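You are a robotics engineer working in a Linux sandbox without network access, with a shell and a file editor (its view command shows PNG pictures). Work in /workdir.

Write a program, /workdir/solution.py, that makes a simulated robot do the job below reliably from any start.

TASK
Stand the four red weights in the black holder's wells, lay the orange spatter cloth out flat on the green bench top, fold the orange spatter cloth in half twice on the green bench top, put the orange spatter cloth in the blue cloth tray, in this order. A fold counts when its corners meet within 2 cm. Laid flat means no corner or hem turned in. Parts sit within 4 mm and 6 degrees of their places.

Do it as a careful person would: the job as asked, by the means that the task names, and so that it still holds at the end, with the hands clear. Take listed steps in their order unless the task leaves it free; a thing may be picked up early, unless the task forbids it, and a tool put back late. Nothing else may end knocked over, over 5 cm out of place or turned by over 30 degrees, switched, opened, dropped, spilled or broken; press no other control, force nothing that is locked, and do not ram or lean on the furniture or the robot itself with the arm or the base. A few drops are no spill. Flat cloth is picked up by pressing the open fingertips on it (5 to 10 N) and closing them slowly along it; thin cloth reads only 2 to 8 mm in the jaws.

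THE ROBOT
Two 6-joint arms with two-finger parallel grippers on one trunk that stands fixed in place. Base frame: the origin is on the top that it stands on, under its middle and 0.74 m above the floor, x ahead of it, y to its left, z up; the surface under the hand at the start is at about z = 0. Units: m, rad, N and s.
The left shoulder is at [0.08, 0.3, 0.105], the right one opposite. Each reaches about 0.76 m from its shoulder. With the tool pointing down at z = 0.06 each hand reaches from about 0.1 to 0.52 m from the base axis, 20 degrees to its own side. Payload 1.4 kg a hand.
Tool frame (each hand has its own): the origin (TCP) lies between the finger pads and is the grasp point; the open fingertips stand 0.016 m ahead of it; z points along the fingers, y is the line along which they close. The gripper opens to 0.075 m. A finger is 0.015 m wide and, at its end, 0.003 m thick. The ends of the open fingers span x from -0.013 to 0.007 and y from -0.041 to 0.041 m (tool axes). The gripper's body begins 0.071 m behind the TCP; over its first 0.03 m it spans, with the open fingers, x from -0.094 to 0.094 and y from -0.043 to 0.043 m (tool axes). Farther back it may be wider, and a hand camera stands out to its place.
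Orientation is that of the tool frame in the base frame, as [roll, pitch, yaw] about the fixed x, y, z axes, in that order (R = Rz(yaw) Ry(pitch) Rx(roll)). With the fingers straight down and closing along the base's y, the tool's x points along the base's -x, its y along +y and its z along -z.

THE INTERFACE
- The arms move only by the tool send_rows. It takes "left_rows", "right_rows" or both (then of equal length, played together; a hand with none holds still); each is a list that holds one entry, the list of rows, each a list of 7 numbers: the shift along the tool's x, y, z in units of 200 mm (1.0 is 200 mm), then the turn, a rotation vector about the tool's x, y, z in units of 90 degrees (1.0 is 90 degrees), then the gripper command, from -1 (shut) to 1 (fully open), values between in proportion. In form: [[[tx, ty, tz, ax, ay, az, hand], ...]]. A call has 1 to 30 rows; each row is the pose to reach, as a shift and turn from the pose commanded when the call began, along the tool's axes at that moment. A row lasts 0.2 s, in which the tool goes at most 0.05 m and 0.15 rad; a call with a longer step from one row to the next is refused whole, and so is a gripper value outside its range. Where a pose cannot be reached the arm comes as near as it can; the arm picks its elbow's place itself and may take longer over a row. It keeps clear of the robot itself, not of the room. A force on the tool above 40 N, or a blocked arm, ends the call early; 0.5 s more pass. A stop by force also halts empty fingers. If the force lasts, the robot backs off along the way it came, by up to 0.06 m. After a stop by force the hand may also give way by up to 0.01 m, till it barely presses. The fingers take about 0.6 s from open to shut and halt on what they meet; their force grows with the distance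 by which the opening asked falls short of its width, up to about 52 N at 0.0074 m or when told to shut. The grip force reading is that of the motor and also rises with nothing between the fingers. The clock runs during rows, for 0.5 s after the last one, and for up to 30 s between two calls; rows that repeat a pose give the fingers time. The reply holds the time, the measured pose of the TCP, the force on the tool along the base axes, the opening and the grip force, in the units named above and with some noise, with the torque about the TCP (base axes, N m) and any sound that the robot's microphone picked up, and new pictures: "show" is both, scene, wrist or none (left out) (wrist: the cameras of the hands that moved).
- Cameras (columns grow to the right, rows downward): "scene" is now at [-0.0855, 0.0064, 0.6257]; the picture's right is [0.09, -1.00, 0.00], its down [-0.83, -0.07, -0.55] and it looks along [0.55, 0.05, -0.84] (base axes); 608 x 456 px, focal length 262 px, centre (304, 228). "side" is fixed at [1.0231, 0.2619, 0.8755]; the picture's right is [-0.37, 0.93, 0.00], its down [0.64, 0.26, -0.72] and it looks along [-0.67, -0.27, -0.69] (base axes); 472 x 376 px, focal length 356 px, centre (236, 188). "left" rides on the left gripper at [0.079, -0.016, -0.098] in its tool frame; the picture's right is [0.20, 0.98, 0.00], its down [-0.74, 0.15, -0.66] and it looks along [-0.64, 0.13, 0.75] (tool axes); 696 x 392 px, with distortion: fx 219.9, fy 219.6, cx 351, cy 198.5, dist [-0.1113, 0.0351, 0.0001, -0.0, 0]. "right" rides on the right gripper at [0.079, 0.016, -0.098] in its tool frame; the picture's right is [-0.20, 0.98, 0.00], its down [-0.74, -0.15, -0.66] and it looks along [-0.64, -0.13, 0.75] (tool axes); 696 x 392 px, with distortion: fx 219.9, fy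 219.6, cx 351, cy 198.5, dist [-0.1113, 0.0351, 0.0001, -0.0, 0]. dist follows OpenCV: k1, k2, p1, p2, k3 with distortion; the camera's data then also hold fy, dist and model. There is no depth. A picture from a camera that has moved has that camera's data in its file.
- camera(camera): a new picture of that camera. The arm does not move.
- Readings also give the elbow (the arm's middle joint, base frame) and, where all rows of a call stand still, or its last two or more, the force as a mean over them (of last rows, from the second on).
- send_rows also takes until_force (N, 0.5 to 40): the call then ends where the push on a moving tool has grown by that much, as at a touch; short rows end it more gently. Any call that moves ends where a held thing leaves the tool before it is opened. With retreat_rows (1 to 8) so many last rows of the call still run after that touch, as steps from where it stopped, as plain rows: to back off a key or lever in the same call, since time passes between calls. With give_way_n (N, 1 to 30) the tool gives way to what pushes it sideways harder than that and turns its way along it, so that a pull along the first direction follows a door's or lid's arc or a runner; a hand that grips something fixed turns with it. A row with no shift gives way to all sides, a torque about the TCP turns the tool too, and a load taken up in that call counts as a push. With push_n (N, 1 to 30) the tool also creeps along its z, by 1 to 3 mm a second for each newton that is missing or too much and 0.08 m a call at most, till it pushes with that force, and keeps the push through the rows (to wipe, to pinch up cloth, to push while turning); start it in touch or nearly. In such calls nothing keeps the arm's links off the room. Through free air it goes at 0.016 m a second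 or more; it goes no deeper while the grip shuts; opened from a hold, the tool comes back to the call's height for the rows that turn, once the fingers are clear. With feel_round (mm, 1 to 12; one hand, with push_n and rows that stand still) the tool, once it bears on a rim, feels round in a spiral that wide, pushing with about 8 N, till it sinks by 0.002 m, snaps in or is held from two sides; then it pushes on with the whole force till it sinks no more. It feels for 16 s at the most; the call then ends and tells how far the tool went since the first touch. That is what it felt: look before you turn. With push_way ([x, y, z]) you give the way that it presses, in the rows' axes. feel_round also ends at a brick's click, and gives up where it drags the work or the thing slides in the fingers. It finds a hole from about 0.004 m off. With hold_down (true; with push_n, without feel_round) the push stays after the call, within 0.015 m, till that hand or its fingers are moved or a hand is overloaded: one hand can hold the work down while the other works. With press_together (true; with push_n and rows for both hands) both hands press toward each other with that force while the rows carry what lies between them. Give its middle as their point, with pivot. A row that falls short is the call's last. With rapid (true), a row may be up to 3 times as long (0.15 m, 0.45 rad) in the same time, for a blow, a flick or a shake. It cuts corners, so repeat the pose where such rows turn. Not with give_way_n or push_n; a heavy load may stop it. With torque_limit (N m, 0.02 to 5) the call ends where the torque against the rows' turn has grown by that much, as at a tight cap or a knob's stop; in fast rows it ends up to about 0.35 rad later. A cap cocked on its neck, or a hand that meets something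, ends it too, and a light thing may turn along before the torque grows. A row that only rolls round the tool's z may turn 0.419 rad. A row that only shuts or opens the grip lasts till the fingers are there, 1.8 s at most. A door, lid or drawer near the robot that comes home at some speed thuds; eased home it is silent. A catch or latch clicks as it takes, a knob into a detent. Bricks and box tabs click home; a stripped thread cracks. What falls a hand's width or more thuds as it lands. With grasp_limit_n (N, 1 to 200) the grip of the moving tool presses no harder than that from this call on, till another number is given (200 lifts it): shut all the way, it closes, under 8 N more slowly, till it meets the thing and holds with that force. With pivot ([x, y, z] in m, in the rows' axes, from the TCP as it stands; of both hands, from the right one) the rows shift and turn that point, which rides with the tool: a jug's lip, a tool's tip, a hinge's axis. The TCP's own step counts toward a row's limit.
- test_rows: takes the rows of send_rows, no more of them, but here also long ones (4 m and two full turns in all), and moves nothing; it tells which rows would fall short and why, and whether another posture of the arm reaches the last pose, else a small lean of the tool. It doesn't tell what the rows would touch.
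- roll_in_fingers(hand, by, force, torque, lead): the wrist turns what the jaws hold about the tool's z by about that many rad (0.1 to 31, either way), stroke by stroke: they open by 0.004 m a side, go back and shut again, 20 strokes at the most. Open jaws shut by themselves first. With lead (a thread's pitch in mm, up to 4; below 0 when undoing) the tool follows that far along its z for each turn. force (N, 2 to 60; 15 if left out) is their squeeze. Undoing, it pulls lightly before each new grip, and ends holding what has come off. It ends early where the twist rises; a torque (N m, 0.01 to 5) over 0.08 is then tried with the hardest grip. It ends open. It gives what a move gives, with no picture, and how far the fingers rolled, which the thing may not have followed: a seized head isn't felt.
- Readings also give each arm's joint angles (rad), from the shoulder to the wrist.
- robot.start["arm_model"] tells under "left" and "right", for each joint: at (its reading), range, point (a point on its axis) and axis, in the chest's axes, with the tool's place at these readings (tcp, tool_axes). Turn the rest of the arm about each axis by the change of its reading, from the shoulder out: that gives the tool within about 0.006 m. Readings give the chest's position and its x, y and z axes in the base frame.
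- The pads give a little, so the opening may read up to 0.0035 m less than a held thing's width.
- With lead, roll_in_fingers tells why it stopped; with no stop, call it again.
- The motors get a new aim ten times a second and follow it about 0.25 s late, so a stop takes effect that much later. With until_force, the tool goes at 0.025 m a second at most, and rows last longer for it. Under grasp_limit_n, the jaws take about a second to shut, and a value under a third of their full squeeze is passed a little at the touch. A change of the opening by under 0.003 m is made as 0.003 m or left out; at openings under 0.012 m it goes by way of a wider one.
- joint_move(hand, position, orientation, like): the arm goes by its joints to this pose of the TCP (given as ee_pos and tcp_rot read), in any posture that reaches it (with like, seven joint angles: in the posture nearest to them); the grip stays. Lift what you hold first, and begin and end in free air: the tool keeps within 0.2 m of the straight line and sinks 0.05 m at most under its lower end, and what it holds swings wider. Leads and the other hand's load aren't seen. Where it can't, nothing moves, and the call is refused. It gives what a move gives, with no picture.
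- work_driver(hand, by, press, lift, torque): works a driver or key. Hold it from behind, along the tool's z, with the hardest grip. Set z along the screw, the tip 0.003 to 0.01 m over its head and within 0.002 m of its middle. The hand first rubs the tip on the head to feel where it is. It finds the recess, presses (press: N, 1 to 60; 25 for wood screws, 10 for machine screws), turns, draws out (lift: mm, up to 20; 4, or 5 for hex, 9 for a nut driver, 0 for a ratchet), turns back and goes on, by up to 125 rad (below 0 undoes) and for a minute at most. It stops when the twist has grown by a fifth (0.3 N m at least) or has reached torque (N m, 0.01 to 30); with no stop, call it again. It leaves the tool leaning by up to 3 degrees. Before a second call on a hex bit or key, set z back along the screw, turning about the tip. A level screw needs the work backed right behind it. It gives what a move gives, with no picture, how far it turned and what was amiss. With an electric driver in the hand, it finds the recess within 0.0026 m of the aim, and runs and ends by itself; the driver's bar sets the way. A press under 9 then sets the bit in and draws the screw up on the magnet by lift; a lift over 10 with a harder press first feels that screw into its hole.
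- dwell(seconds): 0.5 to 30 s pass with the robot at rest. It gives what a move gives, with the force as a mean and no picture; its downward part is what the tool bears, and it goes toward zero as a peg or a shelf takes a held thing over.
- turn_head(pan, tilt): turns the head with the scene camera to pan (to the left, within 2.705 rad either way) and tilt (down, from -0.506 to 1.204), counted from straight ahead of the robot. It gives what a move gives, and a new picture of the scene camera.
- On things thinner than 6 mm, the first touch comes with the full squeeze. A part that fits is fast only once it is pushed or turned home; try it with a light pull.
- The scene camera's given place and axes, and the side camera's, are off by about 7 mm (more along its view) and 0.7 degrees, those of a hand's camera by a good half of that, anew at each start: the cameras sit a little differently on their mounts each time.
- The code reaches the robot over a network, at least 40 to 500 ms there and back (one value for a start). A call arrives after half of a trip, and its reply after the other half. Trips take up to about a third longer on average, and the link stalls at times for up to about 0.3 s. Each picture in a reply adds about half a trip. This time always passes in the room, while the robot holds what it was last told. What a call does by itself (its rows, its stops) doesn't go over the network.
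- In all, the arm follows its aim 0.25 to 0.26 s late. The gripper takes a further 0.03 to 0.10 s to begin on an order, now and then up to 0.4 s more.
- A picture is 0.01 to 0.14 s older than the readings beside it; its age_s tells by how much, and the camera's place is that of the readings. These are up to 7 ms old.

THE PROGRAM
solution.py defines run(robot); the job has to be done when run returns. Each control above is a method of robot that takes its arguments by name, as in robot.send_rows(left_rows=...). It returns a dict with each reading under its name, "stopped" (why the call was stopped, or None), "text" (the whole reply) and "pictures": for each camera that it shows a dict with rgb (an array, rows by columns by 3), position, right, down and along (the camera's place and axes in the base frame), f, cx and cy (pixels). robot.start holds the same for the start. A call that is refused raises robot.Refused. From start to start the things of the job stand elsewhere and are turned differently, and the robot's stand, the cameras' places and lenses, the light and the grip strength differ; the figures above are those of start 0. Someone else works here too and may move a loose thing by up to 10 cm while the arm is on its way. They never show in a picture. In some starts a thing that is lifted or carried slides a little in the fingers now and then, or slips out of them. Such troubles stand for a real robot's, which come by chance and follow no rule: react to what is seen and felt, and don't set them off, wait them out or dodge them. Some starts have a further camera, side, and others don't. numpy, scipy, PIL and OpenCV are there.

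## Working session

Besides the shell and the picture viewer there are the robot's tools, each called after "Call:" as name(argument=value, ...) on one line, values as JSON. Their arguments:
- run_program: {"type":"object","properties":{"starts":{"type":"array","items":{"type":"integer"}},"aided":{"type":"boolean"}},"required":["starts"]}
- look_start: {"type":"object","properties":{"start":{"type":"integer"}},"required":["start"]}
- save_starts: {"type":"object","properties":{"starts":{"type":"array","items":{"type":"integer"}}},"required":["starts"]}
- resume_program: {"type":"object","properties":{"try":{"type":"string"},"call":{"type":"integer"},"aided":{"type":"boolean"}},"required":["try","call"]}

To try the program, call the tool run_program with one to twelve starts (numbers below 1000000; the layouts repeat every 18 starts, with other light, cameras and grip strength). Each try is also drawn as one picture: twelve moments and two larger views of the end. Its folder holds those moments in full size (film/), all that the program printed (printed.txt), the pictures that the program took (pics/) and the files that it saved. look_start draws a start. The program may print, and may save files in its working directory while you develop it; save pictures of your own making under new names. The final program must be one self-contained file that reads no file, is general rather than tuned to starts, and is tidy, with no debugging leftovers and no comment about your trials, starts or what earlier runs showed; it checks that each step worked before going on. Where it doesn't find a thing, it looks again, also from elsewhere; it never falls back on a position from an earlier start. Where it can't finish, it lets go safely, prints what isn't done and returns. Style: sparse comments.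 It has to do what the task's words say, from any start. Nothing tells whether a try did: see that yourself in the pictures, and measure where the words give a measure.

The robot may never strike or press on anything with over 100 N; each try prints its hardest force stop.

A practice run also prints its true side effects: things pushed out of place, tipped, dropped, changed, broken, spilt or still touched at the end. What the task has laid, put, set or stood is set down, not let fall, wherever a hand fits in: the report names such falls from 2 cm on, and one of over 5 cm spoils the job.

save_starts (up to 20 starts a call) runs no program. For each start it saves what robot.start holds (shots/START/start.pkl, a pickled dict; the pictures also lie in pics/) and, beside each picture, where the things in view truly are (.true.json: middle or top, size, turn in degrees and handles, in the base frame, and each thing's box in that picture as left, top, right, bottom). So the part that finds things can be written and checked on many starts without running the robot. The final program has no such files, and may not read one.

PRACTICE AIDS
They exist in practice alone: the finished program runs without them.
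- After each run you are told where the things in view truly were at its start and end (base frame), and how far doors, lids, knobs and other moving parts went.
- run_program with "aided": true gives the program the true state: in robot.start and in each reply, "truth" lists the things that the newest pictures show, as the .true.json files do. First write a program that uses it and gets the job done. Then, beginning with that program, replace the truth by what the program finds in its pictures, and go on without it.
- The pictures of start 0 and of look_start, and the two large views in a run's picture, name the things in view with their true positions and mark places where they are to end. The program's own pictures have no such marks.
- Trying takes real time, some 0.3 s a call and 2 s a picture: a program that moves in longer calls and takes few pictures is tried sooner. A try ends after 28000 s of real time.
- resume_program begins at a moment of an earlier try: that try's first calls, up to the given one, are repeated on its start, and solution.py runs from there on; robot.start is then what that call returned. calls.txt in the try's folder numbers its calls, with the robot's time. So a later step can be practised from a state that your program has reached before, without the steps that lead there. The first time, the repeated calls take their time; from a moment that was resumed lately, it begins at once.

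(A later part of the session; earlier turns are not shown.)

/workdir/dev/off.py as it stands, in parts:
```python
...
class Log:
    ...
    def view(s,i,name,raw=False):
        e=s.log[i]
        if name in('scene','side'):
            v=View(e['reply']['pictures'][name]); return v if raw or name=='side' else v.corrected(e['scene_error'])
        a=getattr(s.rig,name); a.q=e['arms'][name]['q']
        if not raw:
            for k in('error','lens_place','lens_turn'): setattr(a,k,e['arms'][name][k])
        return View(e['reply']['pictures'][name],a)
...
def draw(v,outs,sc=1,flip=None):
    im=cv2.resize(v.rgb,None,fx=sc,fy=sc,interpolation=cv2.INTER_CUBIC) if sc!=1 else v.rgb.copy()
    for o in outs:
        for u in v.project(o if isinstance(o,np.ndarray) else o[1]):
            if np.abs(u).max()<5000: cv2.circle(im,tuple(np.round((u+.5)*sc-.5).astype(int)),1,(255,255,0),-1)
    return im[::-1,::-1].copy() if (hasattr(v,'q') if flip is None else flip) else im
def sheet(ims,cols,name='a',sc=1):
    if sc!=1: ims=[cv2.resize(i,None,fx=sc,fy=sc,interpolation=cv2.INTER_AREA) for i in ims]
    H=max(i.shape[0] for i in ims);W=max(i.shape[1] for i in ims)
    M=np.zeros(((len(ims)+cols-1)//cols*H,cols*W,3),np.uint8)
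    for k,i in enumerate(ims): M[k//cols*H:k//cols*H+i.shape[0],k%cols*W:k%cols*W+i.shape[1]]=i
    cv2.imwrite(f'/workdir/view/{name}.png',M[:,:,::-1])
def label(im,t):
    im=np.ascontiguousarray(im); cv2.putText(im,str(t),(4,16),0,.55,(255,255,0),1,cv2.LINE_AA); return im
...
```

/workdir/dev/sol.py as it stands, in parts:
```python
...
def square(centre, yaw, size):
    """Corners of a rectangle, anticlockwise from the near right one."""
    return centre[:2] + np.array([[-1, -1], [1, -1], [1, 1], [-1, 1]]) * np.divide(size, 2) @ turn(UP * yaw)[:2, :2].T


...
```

```bash
cd /workdir/dev; cat off.py debug.py | head -120; cat t_seq.py
```

```text
from sol import *
import sol,pickle,glob,os,sys
np.set_printoptions(suppress=True,linewidth=200,precision=4)
class Log:
    def __init__(s,d):
        L=pickle.load(open(d+'/log.pkl','rb')); s.start=L['start']; s.log=L['log']
        class R: start=L['start']
        s.holder,s.tray=L.get('holder'),L.get('tray')
        s.rig=Rig(R)
    def pics(s,name):
        return [i for i,e in enumerate(s.log) if name in e['reply'].get('pictures',{})]
    def view(s,i,name,raw=False):
        e=s.log[i]
        if name in('scene','side'):
            v=View(e['reply']['pictures'][name]); return v if raw or name=='side' else v.corrected(e['scene_error'])
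        a=getattr(s.rig,name); a.q=e['arms'][name]['q']
        if not raw:
            for k in('error','lens_place','lens_turn'): setattr(a,k,e['arms'][name][k])
        return View(e['reply']['pictures'][name],a)
    def truth(s,word,i=None):
        T=s.start['truth'] if i is None else s.log[i]['reply'].get('truth',[])
        return [t for t in T if word in t['name']]
def draw(v,outs,sc=1,flip=None):
    im=cv2.resize(v.rgb,None,fx=sc,fy=sc,interpolation=cv2.INTER_CUBIC) if sc!=1 else v.rgb.copy()
    for o in outs:
        for u in v.project(o if isinstance(o,np.ndarray) else o[1]):
            if np.abs(u).max()<5000: cv2.circle(im,tuple(np.round((u+.5)*sc-.5).astype(int)),1,(255,255,0),-1)
    return im[::-1,::-1].copy() if (hasattr(v,'q') if flip is None else flip) else im
def sheet(ims,cols,name='a',sc=1):
    if sc!=1: ims=[cv2.resize(i,None,fx=sc,fy=sc,interpolation=cv2.INTER_AREA) for i in ims]
    H=max(i.shape[0] for i in ims);W=max(i.shape[1] for i in ims)
    M=np.zeros(((len(ims)+cols-1)//cols*H,cols*W,3),np.uint8)
    for k,i in enumerate(ims): M[k//cols*H:k//cols*H+i.shape[0],k%cols*W:k%cols*W+i.shape[1]]=i
    cv2.imwrite(f'/workdir/view/{name}.png',M[:,:,::-1])
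def label(im,t):
    im=np.ascontiguousarray(im); cv2.putText(im,str(t),(4,16),0,.55,(255,255,0),1,cv2.LINE_AA); return im
def tagged(dirs,crop=None,cams=None,tags=None,sc=1,name='a',cols=None):
    rows=[]
    for d in dirs:
        L=Log(d); row=[]
        for i,e in enumerate(L.log):
            if 'tag' not in e or (tags and not any(e['tag'].startswith(t) for t in tags)): continue
            for cam in e['reply'].get('pictures',{}):
                if cams and cam not in cams: continue
                v=L.view(i,cam); im=v.rgb.copy()
                T=[t for t in e['reply'].get('truth',[]) if 'spatter' in t['name']]
                im=np.clip(im*(120/max(np.median(im[...,1]),60)),0,255).astype(np.uint8)
                P=v.project(np.array(T[0]['own_corners'])) if T else []
                if cam in('left','right'): im=im[::-1,::-1].copy(); P=np.array(im.shape[1::-1])-1-P if len(P) else P; box=(180,90,520,392)
                elif cam=='scene': box=(134,60,474,362)
                else:
                    u=v.project(np.array([.36,0,.15])).astype(int); x=np.clip(u[0]-135,0,im.shape[1]-270); y=np.clip(u[1]-120,0,im.shape[0]-240); box=(x,y,x+270,y+240)
                k=340*sc/(box[2]-box[0]); im=cv2.resize(im[box[1]:box[3],box[0]:box[2]],None,fx=k,fy=k,interpolation=cv2.INTER_CUBIC if k>=1 else cv2.INTER_AREA)
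                for j,p in enumerate(P):
                    if np.abs(p).max()<3000:
                        q=((p-box[:2]+.5)*k).astype(int); cv2.circle(im,tuple(q),1,(255,255,255),-1); cv2.putText(im,str(j),tuple(q+[3,-3]),0,.4,(255,255,255),1)
                row.append(label(im,d.split('start')[-1]+' '+e['tag']))
        rows.append(row)
    n=cols or max(map(len,rows))
    sheet([im for r in rows for im in r+[np.zeros((2,2,3),np.uint8)]*(-len(r)%n)],n,name)


# ================================================================ development only
import pickle as _pk, time as _tm, traceback as _tb
_LOG = []; _OUT = open('dbg.txt', 'w'); _T = {'t': 0., 'truth': None, 'n': 0}
np.set_printoptions(suppress=True, linewidth=200, precision=4)
def dbg(*a):
    print('[%d %.0f]' % (_T['n'], _T['t']), *a, file=_OUT, flush=True)
def truth(word):
    return [t for t in (_T['truth'] or []) if word in t['name']]
def tcloth():
    t = truth('spatter')
    return (np.array(t[0]['own_corners']), t[0]['lies_open']) if t else (None, None)
_call = Rig.call
def _logged(self, name, **kw):
    r = _call(self, name, **kw)
    _T['n'] += 1; _T['t'] = r.get('t', _T['t'])
    if r.get('truth'): _T['truth'] = r['truth']
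    st = {a.name: dict(q=a.q, goal_q=a.goal_q, error=a.error, lens_place=a.lens_place, lens_turn=a.lens_turn, way=a.way, aim=a.aim, jaw=a.jaw, press=a.press) for a in self.arms}
    _LOG.append(dict(n=_T['n'], name=name, kw={k: v for k, v in kw.items() if not k.endswith('_rows')}, reply=r, arms=st, scene_error=self.scene_error, wall=_tm.time()))
    if r.get('stopped'): dbg('STOPPED', r['stopped'])
    for k in r:
        if 'out of reach' in k: dbg('REACH', k[:5], r[k])
    txt = r.get('text', '')
    for line in txt.split('\n'):
        if name not in ('camera', 'test_rows') and not line.startswith(('t:', 'left', 'right', 'chest', 'head', 'stopped')): dbg('TEXT', line)
    return r
Rig.call = _logged
def save_log(robot):
    _pk.dump(dict(start=robot.start, log=_LOG), open('log.pkl', 'wb'))
def guarded(f):
    def g(robot):
        _T['truth'] = robot.start.get('truth'); t0 = _tm.time()
        try:
            f(robot)
        except Exception:
            dbg(_tb.format_exc()); print(_tb.format_exc()[-400:])
        finally:
            dbg('real', round(_tm.time() - t0)); save_log(robot)
    return g
_BENCH = []
_binit = Bench.__init__
def _bi(self, rig): _binit(self, rig); _BENCH.append(self)
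Bench.__init__ = _bi
_save = save_log
def save_log(robot):
    b = _BENCH[-1] if _BENCH else None
    extra = dict(holder=b.holder, tray=b.tray) if b else {}
    _pk.dump(dict(start=globals().get('_START', robot.start), log=_LOG, **extra), open('log.pkl', 'wb'))

_play = Rig.play
def _played(self, tracks, *a):
    try: _play(self, tracks, *a)
    finally:
        _LOG[-1]['after'] = {a.name: dict(q=a.q, goal_q=a.goal_q, error=a.error, lens_place=a.lens_place, lens_turn=a.lens_turn, way=a.way, aim=a.aim, jaw=a.jaw, press=a.press) for a in self.arms}
    for a in tracks:
        if norm(a.pose[0] - a.goal[0]) > .014: dbg('SHORT', a.name, 'goal', a.goal[0], 'is', a.pose[0])
Rig.play = _played
def tag(t):
    _LOG[-1]['tag'] = '%d %s' % (_T['n'], t)
"""scene pictures in order: t_seq.py DIR:lo:hi[:tagprefix] ..."""
from off import *
def seq(d,lo,hi,pre='',box=(124,50,484,380),k=.72,cams=('scene',)):
    L=Log('/workdir/runs/'+d); row=[]
    for i,e in enumerate(L.log):
        if not lo<=e['n']<=hi or pre and not any(p in e.get('tag','') for p in pre.split(',')): continue
        for cam in cams:
            if cam not in e['reply'].get('pictures',{}): continue
            v=L.view(i,cam); T=[t for t in e['reply'].get('truth',[]) if 'spatter' in t['name']]
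            im=v.rgb.copy(); im=np.clip(im*(120/max(np.median(im[...,1]),60)),0,255).astype(np.uint8)
            P=v.project(np.array(T[0]['own_corners'])) if T else np.zeros((0,2)); b=box
            if cam in('left','right'): im=im[::-1,::-1].copy(); P=np.array(im.shape[1::-1])-1-P; b=(170,60,530,390)
            im=cv2.resize(im[b[1]:b[3],b[0]:b[2]],None,fx=k,fy=k,interpolation=cv2.INTER_AREA)
            for j,p in enumerate(P):
                if np.abs(p).max()<3000:
                    q=((p-b[:2]+.5)*k).astype(int); cv2.circle(im,tuple(q),1,(255,255,255),-1); cv2.putText(im,str(j),tuple(q+[3,-3]),0,.4,(255,255,255),1)
            row.append(label(im,'%s %s'%(d.split('start')[1],e.get('tag',e['n']))))
    return row
if __name__=='__main__':
    ims=[]
    for a in sys.argv[1:]:
        a=a.split(':'); ims+=seq(a[0],int(a[1]),int(a[2]),*a[3:4],cams=a[4].split(',') if len(a)>4 else ('scene',))
    print(len(ims)); sheet(ims[:28],7)
```

```bash
cd /workdir/dev; python3 - <<'E'
from off import *
ims=[]
for d in ['055_start157','055_start164','050_start150','055_start168','055_start160','055_start163']:
    L=Log('/workdir/runs/'+d)
    idx=[i for i,e in enumerate(L.log) if 'find' in e.get('tag','')]
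    v=L.view(idx[-1],'scene')
    t=L.log[idx[-1]]['extra']['tray']
    im=draw(v,[np.c_[square(t,t[2],.21),np.full(4,.01)]],1)
    ims.append(label(cv2.resize(im[60:400,0:340],None,fx=1.3,fy=1.3),d))
print(L.rig.left.low,L.rig.left.high)
sheet(ims,3)
E
```

```text
[-2.5831 -1.5359  0.42   -1.5359  0.0349 -2.0595] [3.0194 2.0595 3.0543 1.5359 3.1067 2.0595]
```

View /workdir/view/a.png

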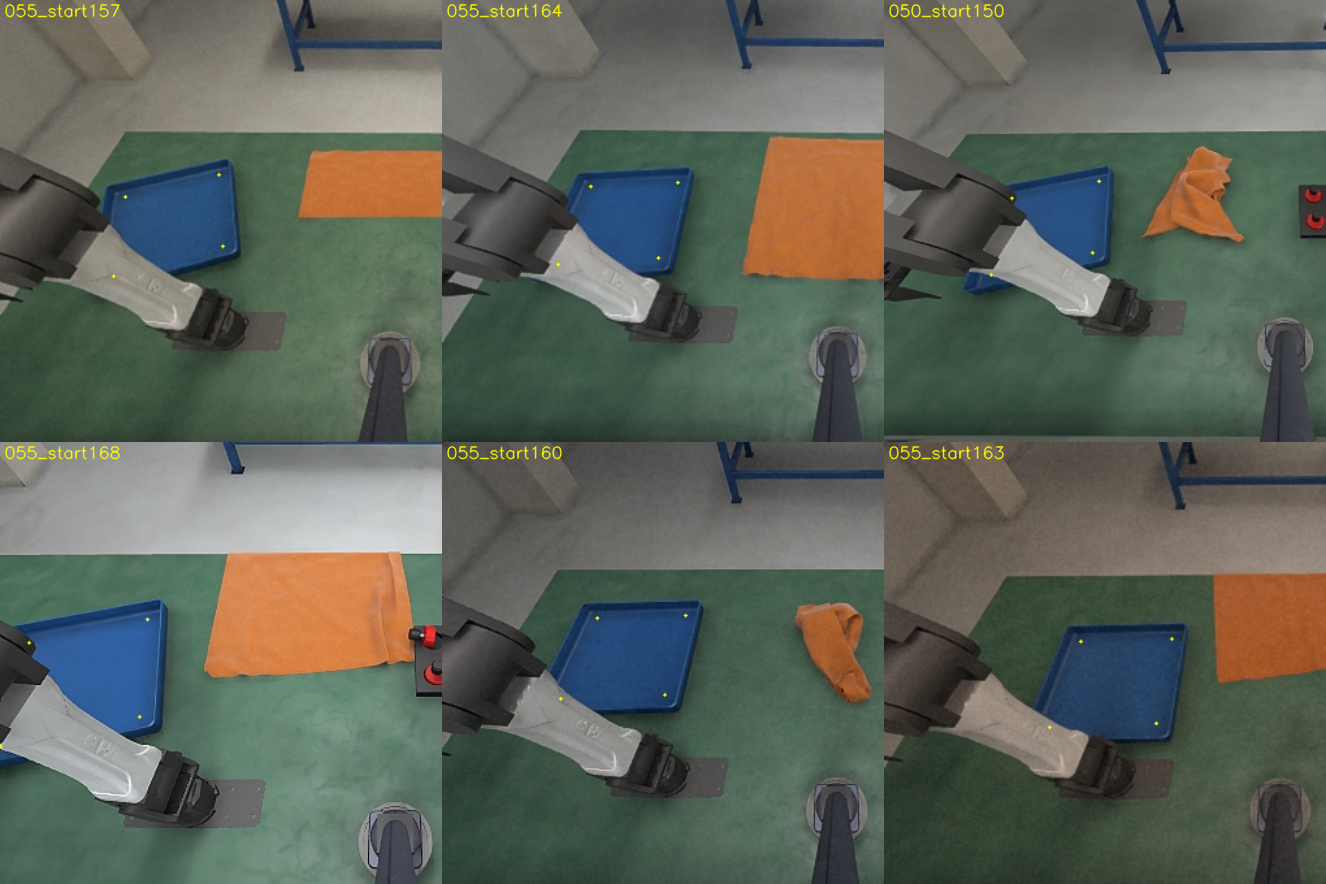

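```bash
cd /workdir/dev; cat sum.py; python3 sum.py '055*' | cut -c1-900
```

```text
"""one line per cloth round"""
import sys,re,glob
for d in sorted(sum((glob.glob('/workdir/runs/'+a) for a in sys.argv[1:]),[]),key=lambda d:int(d.split('start')[-1])):
    out=[];cur=None
    for l in open(d+'/dbg.txt'):
        m=re.match(r'\[(\d+) (\d+)\]\s+(.*)',l)
        if not m: continue
        n,t,s=m.groups()
        if s.startswith('SHEET'):
            f=[float(x) for x in re.findall(r'-?\d*\.\d*',s)]
            cur=['%s/%ss'%(n,t),'d%d/%d w%d/%d f%d a%d'%(*[1000*x for x in f[3:8]],100*f[8])+tr]; out.append(cur)
        elif s.startswith('TRUE'):
            g=re.findall(r'\d+',s.split('gaps')[1]); tr=' (%s %s)'%(g[0],g[1]) if int(g[1])<100 else ''
            if int(g[3])<60: tr=' (%s..%s)'%(g[0],g[-1])
            if int(g[-1])<100: tr=' (max %s)'%g[-1]
        elif cur is None: continue
        elif s.startswith('> '):
            k=s.split()[1]
            if k in('take_tip','take_far_end','take_apex','lay_out','fold_once','fold_again','fold','stow','draw_back','slide','line_up','turn_strip'): cur.append({'take_tip':'tip','take_far_end':'end','take_apex':'apex','lay_out':'LAY','fold_once':'F1','fold_again':'F2','draw_back':'back'}.get(k,k))
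        elif s.startswith('< hem_corners'): cur.append('hem')
        elif s.startswith('< stretch'): cur.append('%.2f'%float(s.split()[2]))
        elif s.startswith('hem'):
            h=[int(x) for x in re.findall(r'\d+',s.split(']')[0])]; cur.append('[%d-%d]'%(min(h),max(h)))
        elif s.startswith('!! Stopped out of reach') and cur[-1].startswith('!out'): pass
        elif s.startswith('!! Stopped'): cur.append('!'+s[11:75].replace('stopped in row','row').replace('the force on the tool passed its limit at 40 N','FORCE').split('(the r')[0]+'!')
    print('==',d[-11:])
    for o in out: print(' '.join(o))
== 55_start156
53/148s d154/131 w261/279 f47 a18 tip end 0.50 apex 0.36 LAY [270-320] [250-288]
102/291s d355/293 w372/416 f9 a77 back [250-288] slide
106/310s d413/414 w406/401 f7 a99 fold
128/364s d211/212 w420/418 f4 a52 (6 8) turn_strip slide
133/390s d417/416 w208/207 f4 a50 (7 8) turn_strip fold
153/439s d209/221 w210/203 f5 a26 (max 27) tip end 0.45 end 0.50 apex 0.36 LAY [326-1000] !the cloth has not opened!
233/677s d230/261 w249/312 f96 a24 tip end 0.50 apex 0.39 LAY [290-308] [268-294]
287/827s d331/280 w408/407 f20 a74
== 55_start157
52/130s d292/262 w142/173 f80 a19 tip end 0.50 apex 0.34 LAY [360-1000] [330-568] [314-550] !the cloth has not opened!
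113/304s d260/264 w259/306 f91 a30 tip end 0.37 end !the cloth is not where it was! 0.50 apex 0.33 LAY [272-464] [250-428] [230-316]
193/510s d319/378 w303/347 f76 a62 back [228-314] slide !left hand out of reach, approached as far as the arm can!
200/531s d396/413 w397/390 f72 a89 hem !the cloth is not in the fingers!
213/564s d383/392 w412/393 f78 a89 back [178-240] slide
217/580s d410/411 w414/394 f71 a94 hem 0.38 LAY [326-426] [304-400] [288-358]
241/643s d249/293 w354/335 f18 a54 back [310-364] slide
245/663s d384/419 w360/379 f89 a78 tip end 0.50 apex 0.41 LAY [254-280]
291/777s d348/305 w413/411 f6 a81 back [258-282] slide
295/795s d413/415 w413/408 f7 a102 fold
313/838s d210/211 w417/419 f5 a52 (2 11)
== 55_start158
56/135s d125/130 w238/283 f50 a18 tip end 0.50 apex 0.37 LAY [256-266]
102/254s d333/325 w397/412 f8 a80 back [260-266] slide
106/273s d411/414 w408/406 f8 a100 fold
130/325s d209/210 w417/418 f4 a51 (8 10) turn_strip slide
136/349s d417/412 w205/208 f5 a50 (8 9) turn_strip fold
156/394s d209/203 w210/202 f7 a25 (max 19) line_up slide
162/416s d209/206 w211/211 f5 a25 (max 20) line_up stow !row 8 (left hand): the held thing left the tool; the !
183/454s d217/203 w212/203 f14 a24 (max 61) line_up slide
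187/471s d211/205 w197/195 f14 a23 (max 64) line_up slide
191/491s d215/206 w173/174 f13 a22 (max 60) line_up !out of reach! slide !out of reach!
193/494s d215/206 w173/174 f14 a22 (max 60) line_up stow !row 8 (left hand): the held thing left the tool; the ! !out of reach!
205/520s d205/193 w181/188 f13 a22 (max 58) line_up !out of reach! slide !out of reach!
207/522s d205/193 w181/188 f18 a22 (max 58) line_up !out of reach! slide !out of reach!
209/524s d205/193 w181/188 f18 a22 (max 58) tip end !out of reach! !right hand out of reach, approached as far as the arm can! !right hand out of reach, approached as far as the arm can! !right hand out of reach, approached as far as the arm can! !right hand out of reach, approached as far as the arm can! !right hand out of reach, approached as far as the arm can! !right hand out of reach, approached as far as the arm can! !right hand out of reach, approached as far as the arm can! !right hand out of reach, approached as far as the arm can! !right hand out of reach, approached as far as the arm can! !right hand out of reach, approached as far as the arm can! !right hand out of reach, approached as far as the arm can! !right hand out of reach, approached as far as the arm can! !no second corner could be taken!
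257/661s d212/260 w151/143 f43 a18 (32 78) tip end !out of reach! 0.30 end !out of reach! 0.38 end !out of reach! !row 2 (left hand): the held thing left the tool; the ! !row 7 (left hand): the held thing left the tool; the !
330/864s d278/248 w150/181 f82 a21
== 55_start159
53/140s d180/184 w341/251 f57 a24 tip end 0.49 apex 0.38 LAY [262-334] [242-310]
105/290s d371/280 w395/371 f28 a69 back [248-320] slide
109/309s d418/409 w404/385 f38 a96 tip end 0.49 apex 0.37 LAY [258-284]
157/439s d346/298 w405/413 f17 a78 back [262-286] slide
161/458s d418/415 w411/405 f28 a100 hem 0.36 LAY [252-254]
177/500s d340/337 w410/415 f4 a83 back [254-258] slide
181/518s d419/415 w411/407 f5 a101 fold
199/565s d209/212 w423/416 f10 a52 (12 19) turn_strip slide
204/590s d418/421 w207/209 f10 a52 (12 17) turn_strip fold !row 8 (left hand): the held thing left the tool; the !
225/646s d205/220 w208/200 f7 a26 (max 33) tip end 0.50 apex 0.38 LAY [248-280]
270/770s d353/317 w364/329 f8 a69 back [250-274] slide
274/789s d413/423 w392/322 f9 a88 tip end 0.50 apex !the cloth is not in the fingers! 0.39 LAY [270-280]
332/949s d307/327 w407/410 f9 a78
== 55_start160
57/140s d145/135 w275/305 f38 a20 tip end 0.50 apex 0.39 LAY [260-320] [248-324]
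112/288s d370/299 w365/310 f33 a62 back [248-320] slide
116/306s d417/420 w379/339 f33 a85 tip end 0.50 apex 0.38 LAY [266-286]
167/443s d302/332 w406/415 f7 a78 back [270-288] slide
171/461s d413/418 w410/408 f5 a101 fold
189/504s d209/212 w418/418 f5 a52 (3 4) turn_strip slide
194/528s d418/416 w207/208 f3 a51 (4 4) turn_strip fold
214/580s d203/218 w225/203 f15 a26 (max 38) tip !row 3 (left hand): the held thing left the tool; the ! end 0.45 end 0.49 apex 0.33 LAY [278-292]
281/755s d305/321 w371/380 f11 a69 back [278-288] slide
285/773s d416/412 w419/369 f12 a95 hem !row 16 (left hand): the held thing left the tool; the!
301/824s d257/261 w174/124 f46 a17 (28 88)
== 55_start161
54/132s d293/301 w144/132 f43 a19 tip end 0.48 apex 0.29 !these are not neighbouring corners!
104/270s d197/212 w262/282 f47 a30 (70 83) tip !row 3 (left hand): the held thing left the tool; the ! end !the cloth is not in the fingers! 0.45 end 0.49 apex 0.34 LAY [252-290]
192/479s d349/283 w357/338 f14 a67 back [256-296] slide
196/496s d417/413 w371/348 f19 a86 tip end 0.49 apex 0.34 LAY [246-290]
243/615s d353/274 w406/410 f18 a74 back [256-298] slide
247/633s d413/410 w406/411 f13 a99 fold
267/677s d206/208 w424/409 f10 a51 (19 21) turn_strip slide
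272/702s d414/414 w201/205 f8 a50 (18 20) turn_strip fold !the cloth is not where it was!
282/725s d411/412 w204/205 f7 a50 (18 19) turn_strip fold !row 8 (left hand): the held thing left the tool; the !
309/780s d216/213 w206/203 f11 a27 (max 37) line_up slide
314/801s d209/179 w214/225 f12 a27 (max 36)
== 55_start162
54/145s d119/119 w332/278 f38 a19 tip end 0.49 apex 0.40 LAY [280-382] [262-374]
107/290s d351/278 w380/337 f71 a58 back [276-360] slide
111/310s d415/398 w413/391 f10 a97 hem 0.37 LAY [264-280]
128/355s d306/336 w411/413 f5 a79 back [264-284] slide
132/373s d414/415 w416/406 f6 a100 fold
148/415s d209/208 w421/418 f6 a51 (7 9) turn_strip slide
153/440s d422/412 w206/209 f6 a51 (6 8) turn_strip fold
171/487s d247/265 w244/202 f60 a29 (18 87) tip end 0.50 apex 0.38 LAY [262-304]
217/624s d337/273 w351/411 f18 a71 back [262-300] slide
221/643s d416/414 w412/395 f9 a98 fold
237/686s d209/201 w418/414 f5 a51 (2 6) turn_strip slide
242/711s d418/415 w202/208 f4 a51 (2 7) turn_strip fold
260/757s d210/208 w211/207 f7 a25 (max 12) line_up slide
265/779s d206/203 w208/216 f7 a25 (max 12) line_up stow
284/816s d212/202 w211/212 f12 a24 (max 33)
== 55_start163
52/136s d135/152 w263/298 f37 a20 tip end !row 2 (right hand): the held thing left the tool; the! 0.49 apex !row 2 (right hand): the held thing left the tool; the! 0.36 LAY [306-332] [296-314]
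111/281s d298/264 w385/399 f14 a66 back [302-324] slide
115/301s d413/404 w417/402 f25 a97 hem 0.36 LAY [250-258]
132/343s d331/339 w411/414 f8 a84 back [254-260] slide
136/360s d416/416 w414/415 f11 a103 fold hem 0.36 LAY [246-252]
155/411s d332/349 w411/414 f10 a85 back [248-256] slide
159/428s d415/417 w415/416 f12 a103 fold
183/482s d212/214 w418/417 f5 a52 (3 22) turn_strip slide
188/506s d418/413 w208/210 f10 a52 (3 21) turn_strip fold
212/564s d204/213 w219/205 f5 a26 (max 27) tip end 0.42 end 0.48 apex 0.40 LAY [280-378] [264-336]
288/757s d258/346 w367/326 f20 a60 back [274-344] slide
292/777s d419/418 w420/341 f41 a90 hem 0.37 LAY [258-292]
310/820s d274/343 w411/425 f14 a77
== 55_start164
55/138s d263/273 w157/124 f28 a20 tip end 0.50 apex 0.39 LAY [260-298]
101/250s d349/278 w408/414 f5 a77 back [264-306] slide
105/268s d417/416 w413/405 f5 a101 fold
129/320s d211/212 w419/420 f6 a51 (2 4) turn_strip slide
134/343s d420/417 w209/208 f5 a51 (2 5) turn_strip fold
152/385s d212/209 w212/207 f6 a26 (max 11) line_up slide
156/404s d214/212 w215/209 f6 a26 (max 12) line_up stow !row 8 (left hand): the held thing left the tool; the !
177/438s d214/224 w217/203 f58 a22 (max 26) tip !row 3 (left hand): the held thing left the tool; the ! end !out of reach! !row 3 (right hand): the held thing left the tool; the! 0.26 end 0.23 !right hand out of reach, approached as far as the arm can!
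234/594s d136/125 w197/175 f34 a15 (max 90) tip end !right hand out of reach, approached as far as the arm can! !right hand out of reach, approached as far as the arm can! !right hand out of reach, approached as far as the arm can! 0.42 end 0.50 apex 0.38 LAY [274-302]
311/790s d276/322 w402/393 f26 a72 back [280-310] slide
315/807s d410/412 w410/385 f26 a97
== 55_start165
86/214s d143/137 w275/308 f28 a19 tip end 0.50 apex 0.36 LAY [240-292] [220-264]
137/358s d337/263 w404/414 f5 a73 back [224-266] slide
141/376s d413/412 w409/400 f13 a99 fold
165/429s d205/206 w419/417 f4 a51 (7 7) turn_strip !out of reach! slide
170/454s d421/415 w205/208 f5 a51 (7 7) turn_strip fold
192/506s d269/278 w277/193 f74 a30 (38 44) tip end 0.44 end 0.50 apex 0.32 LAY [228-318] [198-204]
265/698s d350/339 w316/321 f4 a65 back [198-208] slide
269/715s d419/411 w324/314 f7 a78 tip end 0.49 apex 0.38 LAY [244-264] [218-232]
322/859s d332/310 w358/361 f14 a69
== 55_start166
68/166s d154/132 w336/270 f46 a18 tip !row 3 (left hand): the held thing left the tool; the ! end 0.46 end 0.50 apex !the cloth is not in the fingers! 0.37 LAY [280-306]
149/367s d307/273 w376/414 f10 a69 back [290-312] slide
153/386s d413/400 w400/406 f10 a98 fold
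171/430s d209/192 w415/412 f11 a50 (2 13) turn_strip slide
176/454s d413/411 w202/208 f6 a50 (3 14) turn_strip fold
194/503s d198/203 w221/201 f15 a25 (max 21) tip end 0.43 end !the cloth is not in the fingers! 0.42 end 0.42 end 0.50 apex 0.33 LAY [282-298]
315/826s d302/288 w346/411 f18 a69
== 55_start168
58/169s d135/163 w246/282 f60 a18 tip end 0.50 apex 0.37 LAY [274-284]
105/302s d302/313 w379/414 f12 a72 back [278-288] !out of reach! slide
109/324s d412/395 w379/398 f11 a92 tip end 0.50 apex !row 2 (left hand): the held thing left the tool; the ! !the cloth is not in the fingers! !the cloth is not in the fingers! 0.35 LAY [286-312] [264-292]
181/518s d289/336 w380/365 f8 a70 back [264-292] !out of reach! slide
185/539s d411/409 w377/366 f8 a92 tip end 0.49 apex 0.33 LAY [280-426] [262-360]
235/676s d304/332 w324/302 f13 a60 back [262-288] !out of reach! slide
239/697s d411/409 w388/354 f46 a84 tip end 0.49 apex 0.32 LAY [278-296]
289/828s d285/317 w381/388 f9 a70
```

```bash
cd /workdir/dev; cat t_hold.py; python3 t_hold.py '05[05]*' 1 | cut -c1-260
```

```text
from off import *
import re
ims=[]
for d in sorted(glob.glob('/workdir/runs/'+sys.argv[1])):
    L=Log(d); txt=open(d+'/dbg.txt').read()
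    ev=[(int(m.group(1)),m.group(2)) for m in re.finditer(r'\[(\d+) \d+\] [><] (take_tip \w+|take_far_end \[\w+|take_apex|hem_corners \.|lay_out)',txt)]
    line=''
    for i,e in enumerate(L.log):
        for n,s in ev:
            if n==e['n']-1: line+=' '+s.replace('take_','').replace('far_end [','hang ').replace('left','L').replace('right','R')
        T=[t for t in e['reply'].get('truth',[]) if 'spatter' in t['name']]
        if 'stretch' in e.get('tag',''):
            C=np.array(T[0]['own_corners']); o=[]
            for a in L.rig.arms:
                a.error=e['arms'][a.name]['error']; a.q=e['arms'][a.name]['q']; p,R=a.pose; D=norm(C-p-.012*R[:,2]); o.append('%d:%d/%.1f'%(D.argmin(),1000*D.min(),1000*e['reply'].get(a.name+'_width',L.log[i-1]['reply'][a.name+'_width'])))
            line+=' (%s %s %s)'%(e['tag'].split()[-1],*o)
            if 'apex' in line and len(sys.argv)>2:
                v=L.view(i,'scene'); im=v.rgb[0:300,104:504].copy(); im=np.clip(im*(120/max(np.median(im[...,1]),60)),0,255).astype(np.uint8)
                for u in v.project(C)-[104,0]: cv2.circle(im,tuple(u.astype(int)),2,(255,255,255),-1)
                ims.append(label(im,'%s %d'%(d[-3:],e['n'])))
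        if 'extra' in e and 'lay_out' in line and not re.search(r'\[%d \d+\] > draw_back'%e['n'],txt):
            print(d[-3:],e['n'],line,'->',T[0]['lies_open']); line=''
if ims: sheet(ims,6,sc=.8)
144 119  tip L hang L (0.487 2:101/2.7 0:36/2.0) apex (0.401 2:85/2.7 1:21/2.3) lay_out -> 0.97
144 141  hem_corners . (0.372 2:50/2.0 1:22/2.3) lay_out -> 0.99
145 139  tip L hang L tip L hang L (0.501 2:29/2.6 0:29/2.1) apex (0.376 2:25/2.6 3:14/1.3) lay_out -> 0.83
145 198  tip L hang L (0.502 2:24/1.8 0:24/3.4) apex (0.366 2:22/1.8 1:20/2.1) lay_out -> 0.82
145 257  tip R hang R (0.498 2:37/2.3 0:24/2.1) apex (0.354 2:26/2.3 1:20/2.3) lay_out -> 0.41
145 310  tip L hang L (0.491 1:23/2.6 3:26/1.8) apex (0.318 1:28/2.6 0:12/1.8) lay_out -> 0.63
146 142  tip L hang L tip L hang L (0.502 2:29/3.0 0:16/2.2) apex (0.366 2:25/3.0 1:24/2.2) lay_out -> 0.95
146 173  hem_corners . (0.364 3:18/2.2 0:28/2.2) lay_out -> 0.99
146 330  tip L hang L (0.421 0:157/2.2 1:30/3.7) hang R (0.413 0:136/2.6 1:29/3.0) hang L (0.417 0:144/2.2 1:28/1.9) hang R (0.500 3:22/1.9 1:35/1.9) apex (0.374 3:18/1.9 2:23/1.9) lay_out -> 0.82
147 110  tip L hang L (0.502 2:24/2.2 0:30/2.2) apex (0.370 2:19/2.2 1:19/2.2) lay_out -> 0.99
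147 135  hem_corners . (0.352 2:16/2.0 1:18/2.2) lay_out -> 0.95
147 156  hem_corners . (0.352 2:23/2.2 1:16/2.2) lay_out -> 0.92
147 179  hem_corners . (0.373 2:22/2.2 1:23/2.2) lay_out -> 0.98
147 257  tip L hang L (0.503 2:16/2.2 0:45/2.5) apex (0.395 2:15/2.0 1:22/1.8) lay_out -> 0.98
148 119  tip L hang L (0.501 2:29/3.0 0:38/2.2) apex (0.376 2:28/3.0 1:23/2.2) lay_out -> 0.94
148 175  tip L hang L (0.497 3:24/2.2 1:26/2.2) apex (0.354 3:24/2.2 2:16/2.2) lay_out -> 0.96
148 198  hem_corners . (0.370 3:29/2.2 2:28/2.2) lay_out -> 0.96
148 220  hem_corners . (0.350 3:20/2.2 2:17/2.2) lay_out -> 0.99
148 243  hem_corners . (0.355 3:25/2.2 2:17/2.2) lay_out -> 0.99
149 117  tip L hang L (0.490 2:131/1.2 0:30/2.2) apex (0.417 2:113/1.2 1:18/2.4) lay_out -> 0.77
149 173  tip L hang L (0.498 3:34/2.2 1:22/1.8) apex (0.369 3:38/2.2 2:20/2.2) lay_out -> 1.0
149 326  tip L hang L (0.264 3:246/1.2 2:23/3.4) hang R (0.353 3:45/2.8 2:21/3.4) hang L (0.492 3:47/2.8 1:34/1.4) apex (0.380 3:43/2.8 2:18/2.4) lay_out -> 0.63
150 109  tip L hang L (0.500 2:31/2.6 0:33/2.3) apex (0.359 1:21/2.3 0:32/2.3) lay_out -> 0.97
150 137  hem_corners . (0.387 1:15/2.3 0:42/2.1) lay_out -> 0.98
151 136  tip L hang L (0.499 2:18/2.2 0:90/2.2) apex (0.393 2:14/2.2 3:21/2.2) lay_out -> 0.92
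151 158  hem_corners . (0.350 2:43/1.9 3:16/2.2) lay_out -> 0.99
152 115  tip L hang L (0.500 2:19/2.8 0:33/2.1) apex (0.369 2:17/2.4 1:24/2.1) lay_out -> 0.89
152 220  hem_corners . (0.500 1:509/0.6 1:29/2.1) tip R hang R (0.445 0:35/2.5 2:95/2.2) hang L (0.494 0:35/2.5 2:59/2.2) apex (0.370 0:34/2.5 1:25/2.2) lay_out -> 0.96
152 354  tip L hang L (0.439 1:158/2.2 3:21/2.5) hang R (0.483 1:37/2.2 3:39/2.4) apex (0.360 1:43/2.2 2:35/2.1) lay_out -> 0.69
153 121  tip L hang L (0.496 2:31/2.7 0:42/3.4) apex (0.365 2:23/2.7 1:25/2.3) lay_out -> 0.19
153 200  tip L hang L (0.470 2:45/4.9 0:32/1.9) hang R (0.501 2:45/2.7 0:35/1.9) apex (0.315 2:41/2.7 1:46/2.3) lay_out -> 0.92
153 221  hem_corners . (0.360 2:19/2.3 1:23/1.9) lay_out -> 0.97
153 289  tip L hang L (0.503 2:16/1.5 0:32/2.3) apex (0.403 2:12/1.5 3:25/1.9) lay_out -> 0.74
154 106  tip L hang L (0.502 2:27/3.2 0:36/2.1) apex (0.363 2:23/2.8 1:23/2.1) lay_out -> 0.98
154 191  tip L hang L (0.501 2:19/1.8 0:11/2.4) apex (0.393 2:11/1.8 3:22/2.1) lay_out -> 0.98
154 263  tip L hang L (0.503 2:23/1.8 0:20/1.8) apex (0.392 2:13/1.8 1:24/2.1) lay_out -> 0.98
155 116  tip L hang L (0.499 2:33/2.7 0:28/3.7) apex (0.418 2:30/2.7 3:184/1.7) lay_out -> 0.17
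155 196  tip L hang L (0.460 0:68/3.1 2:35/2.4) hang R (0.491 0:42/2.7 2:38/2.0) apex (0.296 0:38/2.7 3:15/2.4) lay_out -> 0.74
155 284  tip L hang L (0.472 1:50/2.4 3:49/1.7) tip L hang L (0.499 2:16/2.4 0:31/3.7) apex (0.370 2:12/2.4 1:16/2.0) lay_out -> 0.95
156 106  tip L hang L (0.502 2:17/2.7 0:35/3.2) apex (0.356 2:13/2.7 3:15/2.5) lay_out -> 0.97
156 233  tip L hang L (0.447 3:145/2.0 1:37/2.5) hang R (0.495 3:34/1.8 1:38/2.5) apex (0.357 0:21/1.8 1:39/2.5) lay_out -> 0.26
156 287  tip L hang L (0.498 1:12/2.7 3:38/1.8) apex (0.385 1:11/2.5 2:27/2.5) lay_out -> 0.77
157 113  tip L hang L (0.501 2:36/3.5 0:46/2.4) apex (0.345 2:32/3.5 1:12/2.7) lay_out -> 0.31
157 200  tip L hang L (0.366 1:112/2.7 2:38/3.2) hang R (0.496 0:20/3.0 2:43/2.2) apex (0.331 1:13/2.4 2:48/2.2) lay_out -> 0.87
157 245  hem_corners . hem_corners . (0.379 0:18/2.4 3:83/2.2) lay_out -> 0.74
157 295  tip L hang L (0.502 1:16/2.4 3:35/2.2) apex (0.413 1:16/2.4 0:15/0.8) lay_out -> 0.99
158 106  tip L hang L (0.500 2:17/2.9 0:33/2.2) apex (0.370 2:18/2.9 1:18/2.6) lay_out -> 0.99
159 109  tip L hang L (0.494 2:98/2.4 0:36/2.0) apex (0.379 2:75/2.4 1:40/2.6) lay_out -> 0.94
159 161  tip L hang L (0.493 3:13/2.4 1:56/1.9) apex (0.374 3:14/2.4 2:27/2.0) lay_out -> 0.97
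159 181  hem_corners . (0.361 3:25/1.9 2:24/2.0) lay_out -> 0.98
159 274  tip L hang L (0.501 2:17/2.4 0:30/2.4) apex (0.384 2:15/2.4 3:24/2.0) lay_out -> 0.86
159 332  tip R hang R (0.500 2:44/2.0 0:25/2.4) apex (0.387 3:20/1.7 0:24/2.4) lay_out -> 0.8
160 116  tip L hang L (0.498 0:76/1.2 2:36/1.9) apex (0.387 0:65/1.2 1:22/1.8) lay_out -> 0.83
160 171  tip L hang L (0.498 2:17/2.2 0:33/2.4) apex (0.376 2:16/2.2 3:23/2.2) lay_out -> 0.98
160 285  tip L hang L (0.454 3:165/2.0 2:19/2.5) hang R (0.493 0:36/2.8 2:17/2.5) apex (0.334 1:22/2.0 2:17/2.5) lay_out -> 0.92
161 196  tip L hang L (0.483 0:32/2.6 2:38/2.6) apex (0.289 0:34/2.6 1:27/2.3) tip L hang L (0.449 1:28/3.8 3:48/2.0) hang R (0.489 1:26/3.5 3:47/2.0) apex (0.338 1:28/3.5 0:21/2.0) lay_out -> 0.85
161 247  tip R hang R (0.492 1:42/2.3 3:24/2.3) apex (0.343 1:38/2.3 0:22/1.7) lay_out -> 0.97
162 111  tip L hang L (0.486 2:105/3.6 0:38/2.1) apex (0.404 2:91/3.3 1:20/2.1) lay_out -> 0.96
162 132  hem_corners . (0.375 2:22/2.1 1:25/2.1) lay_out -> 0.98
162 221  tip L hang L (0.504 0:20/2.4 2:25/2.1) apex (0.384 0:17/2.4 1:19/1.8) lay_out -> 0.96
163 115  tip L hang L (0.489 0:58/2.5 2:31/3.4) apex (0.358 0:61/2.5 3:26/1.7) lay_out -> 0.93
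163 136  hem_corners . (0.356 0:20/2.1 3:21/2.3) lay_out -> 0.99
163 159  hem_corners . (0.357 0:17/2.1 3:23/2.3) lay_out -> 0.99
163 292  tip L hang L (0.424 3:139/2.1 1:87/1.7) hang R (0.484 3:55/1.7 1:89/1.5) apex (0.395 0:17/2.1 1:88/1.5) lay_out -> 0.86
163 310  hem_corners . (0.370 0:18/2.1 1:33/1.9) lay_out -> 0.77
164 105  tip L hang L (0.500 2:19/2.5 0:34/2.2) apex (0.388 2:15/2.5 1:25/1.8) lay_out -> 0.98
164 315  tip L hang L (0.260 1:150/3.6 1:138/2.9) hang R (0.233 1:136/4.0 0:128/2.9) tip L hang L (0.418 1:85/2.2 2:39/2.2) hang R (0.500 0:24/2.2 2:41/2.2) apex (0.378 3:24/2.2 2:22/2.2) lay_out -> 0.94
165 141  tip L hang L (0.502 2:26/2.4 0:33/2.1) apex (0.357 2:20/2.4 1:43/2.1) lay_out -> 0.98
165 269  tip L hang L (0.440 2:179/1.8 0:73/2.1) hang R (0.500 2:28/2.4 0:75/2.1) apex (0.318 3:18/2.1 0:67/2.1) lay_out -> 0.77
165 322  tip L hang L (0.493 2:19/2.4 0:43/3.2) apex (0.380 2:23/2.4 1:22/2.1) lay_out -> 0.71
166 153  tip L hang L (0.462 3:183/2.0 0:35/2.3) hang R (0.500 2:35/2.7 0:36/2.3) apex (0.371 2:34/2.7 3:17/1.6) lay_out -> 0.97
166 315  tip L hang L (0.430 2:182/2.3 3:32/3.1) hang R (0.417 2:127/2.3 3:32/3.1) hang L (0.421 2:139/2.3 0:18/3.1) hang R (0.496 2:33/3.5 0:20/2.7) apex (0.329 2:29/3.1 1:22/2.3) lay_out -> 0.72
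168 109  tip L hang L (0.502 2:30/3.2 0:21/2.4) apex (0.366 1:14/2.4 0:14/2.4) lay_out -> 0.91
168 185  tip L hang L (0.503 3:12/2.4 1:33/2.4) apex (0.354 2:33/1.0 1:34/2.4) lay_out -> 0.91
168 239  tip L hang L (0.493 0:4/2.4 2:24/2.8) apex (0.327 1:34/2.1 2:20/2.4) lay_out -> 0.84
168 289  tip L hang L (0.492 3:61/1.8 1:12/2.8) apex (0.323 2:29/2.4 1:16/2.4) lay_out -> 0.73
```

```bash
cd /workdir/dev; cat t_flat.py; python3 t_flat.py '05[05]*' .7 .975
```

```text
from off import *
import re
ims=[]; lo,hi=float(sys.argv[2]),float(sys.argv[3])
for d in sorted(glob.glob('/workdir/runs/'+sys.argv[1])):
    L=Log(d); txt=open(d+'/dbg.txt').read()
    for i,e in enumerate(L.log):
        if 'extra' not in e: continue
        v=L.view(i,'scene'); p=Patch(v); a=p.area/.41**2
        if not lo<a<hi or re.search(r'\[%d \d+\] > draw_back'%e['n'],txt): continue
        C=np.array([t for t in e['reply']['truth'] if 'spatter' in t['name']][0]['own_corners']); y=p.points[:,1].mean()
        S=250; g=np.stack(np.broadcast_arrays(np.linspace(.63,.09,S)[:,None],np.linspace(y+.27,y-.27,S)[None],.002),-1)
        im=cv2.remap(v.rgb,v.project(g).astype(np.float32),None,cv2.INTER_CUBIC); im=np.clip(im*(120/max(np.median(im[...,1]),60)),0,255).astype(np.uint8)
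        for c in C: cv2.circle(im,(int((y+.27-c[1])/.54*S),int((.63-c[0])/.54*S)),2,(255,255,255) if c[2]>.0025 else (0,0,255),-1)
        ims.append(label(im,'%s %d'%(d[-3:],e['n'])))
print(len(ims)); sheet(ims[:48],8)
33
```

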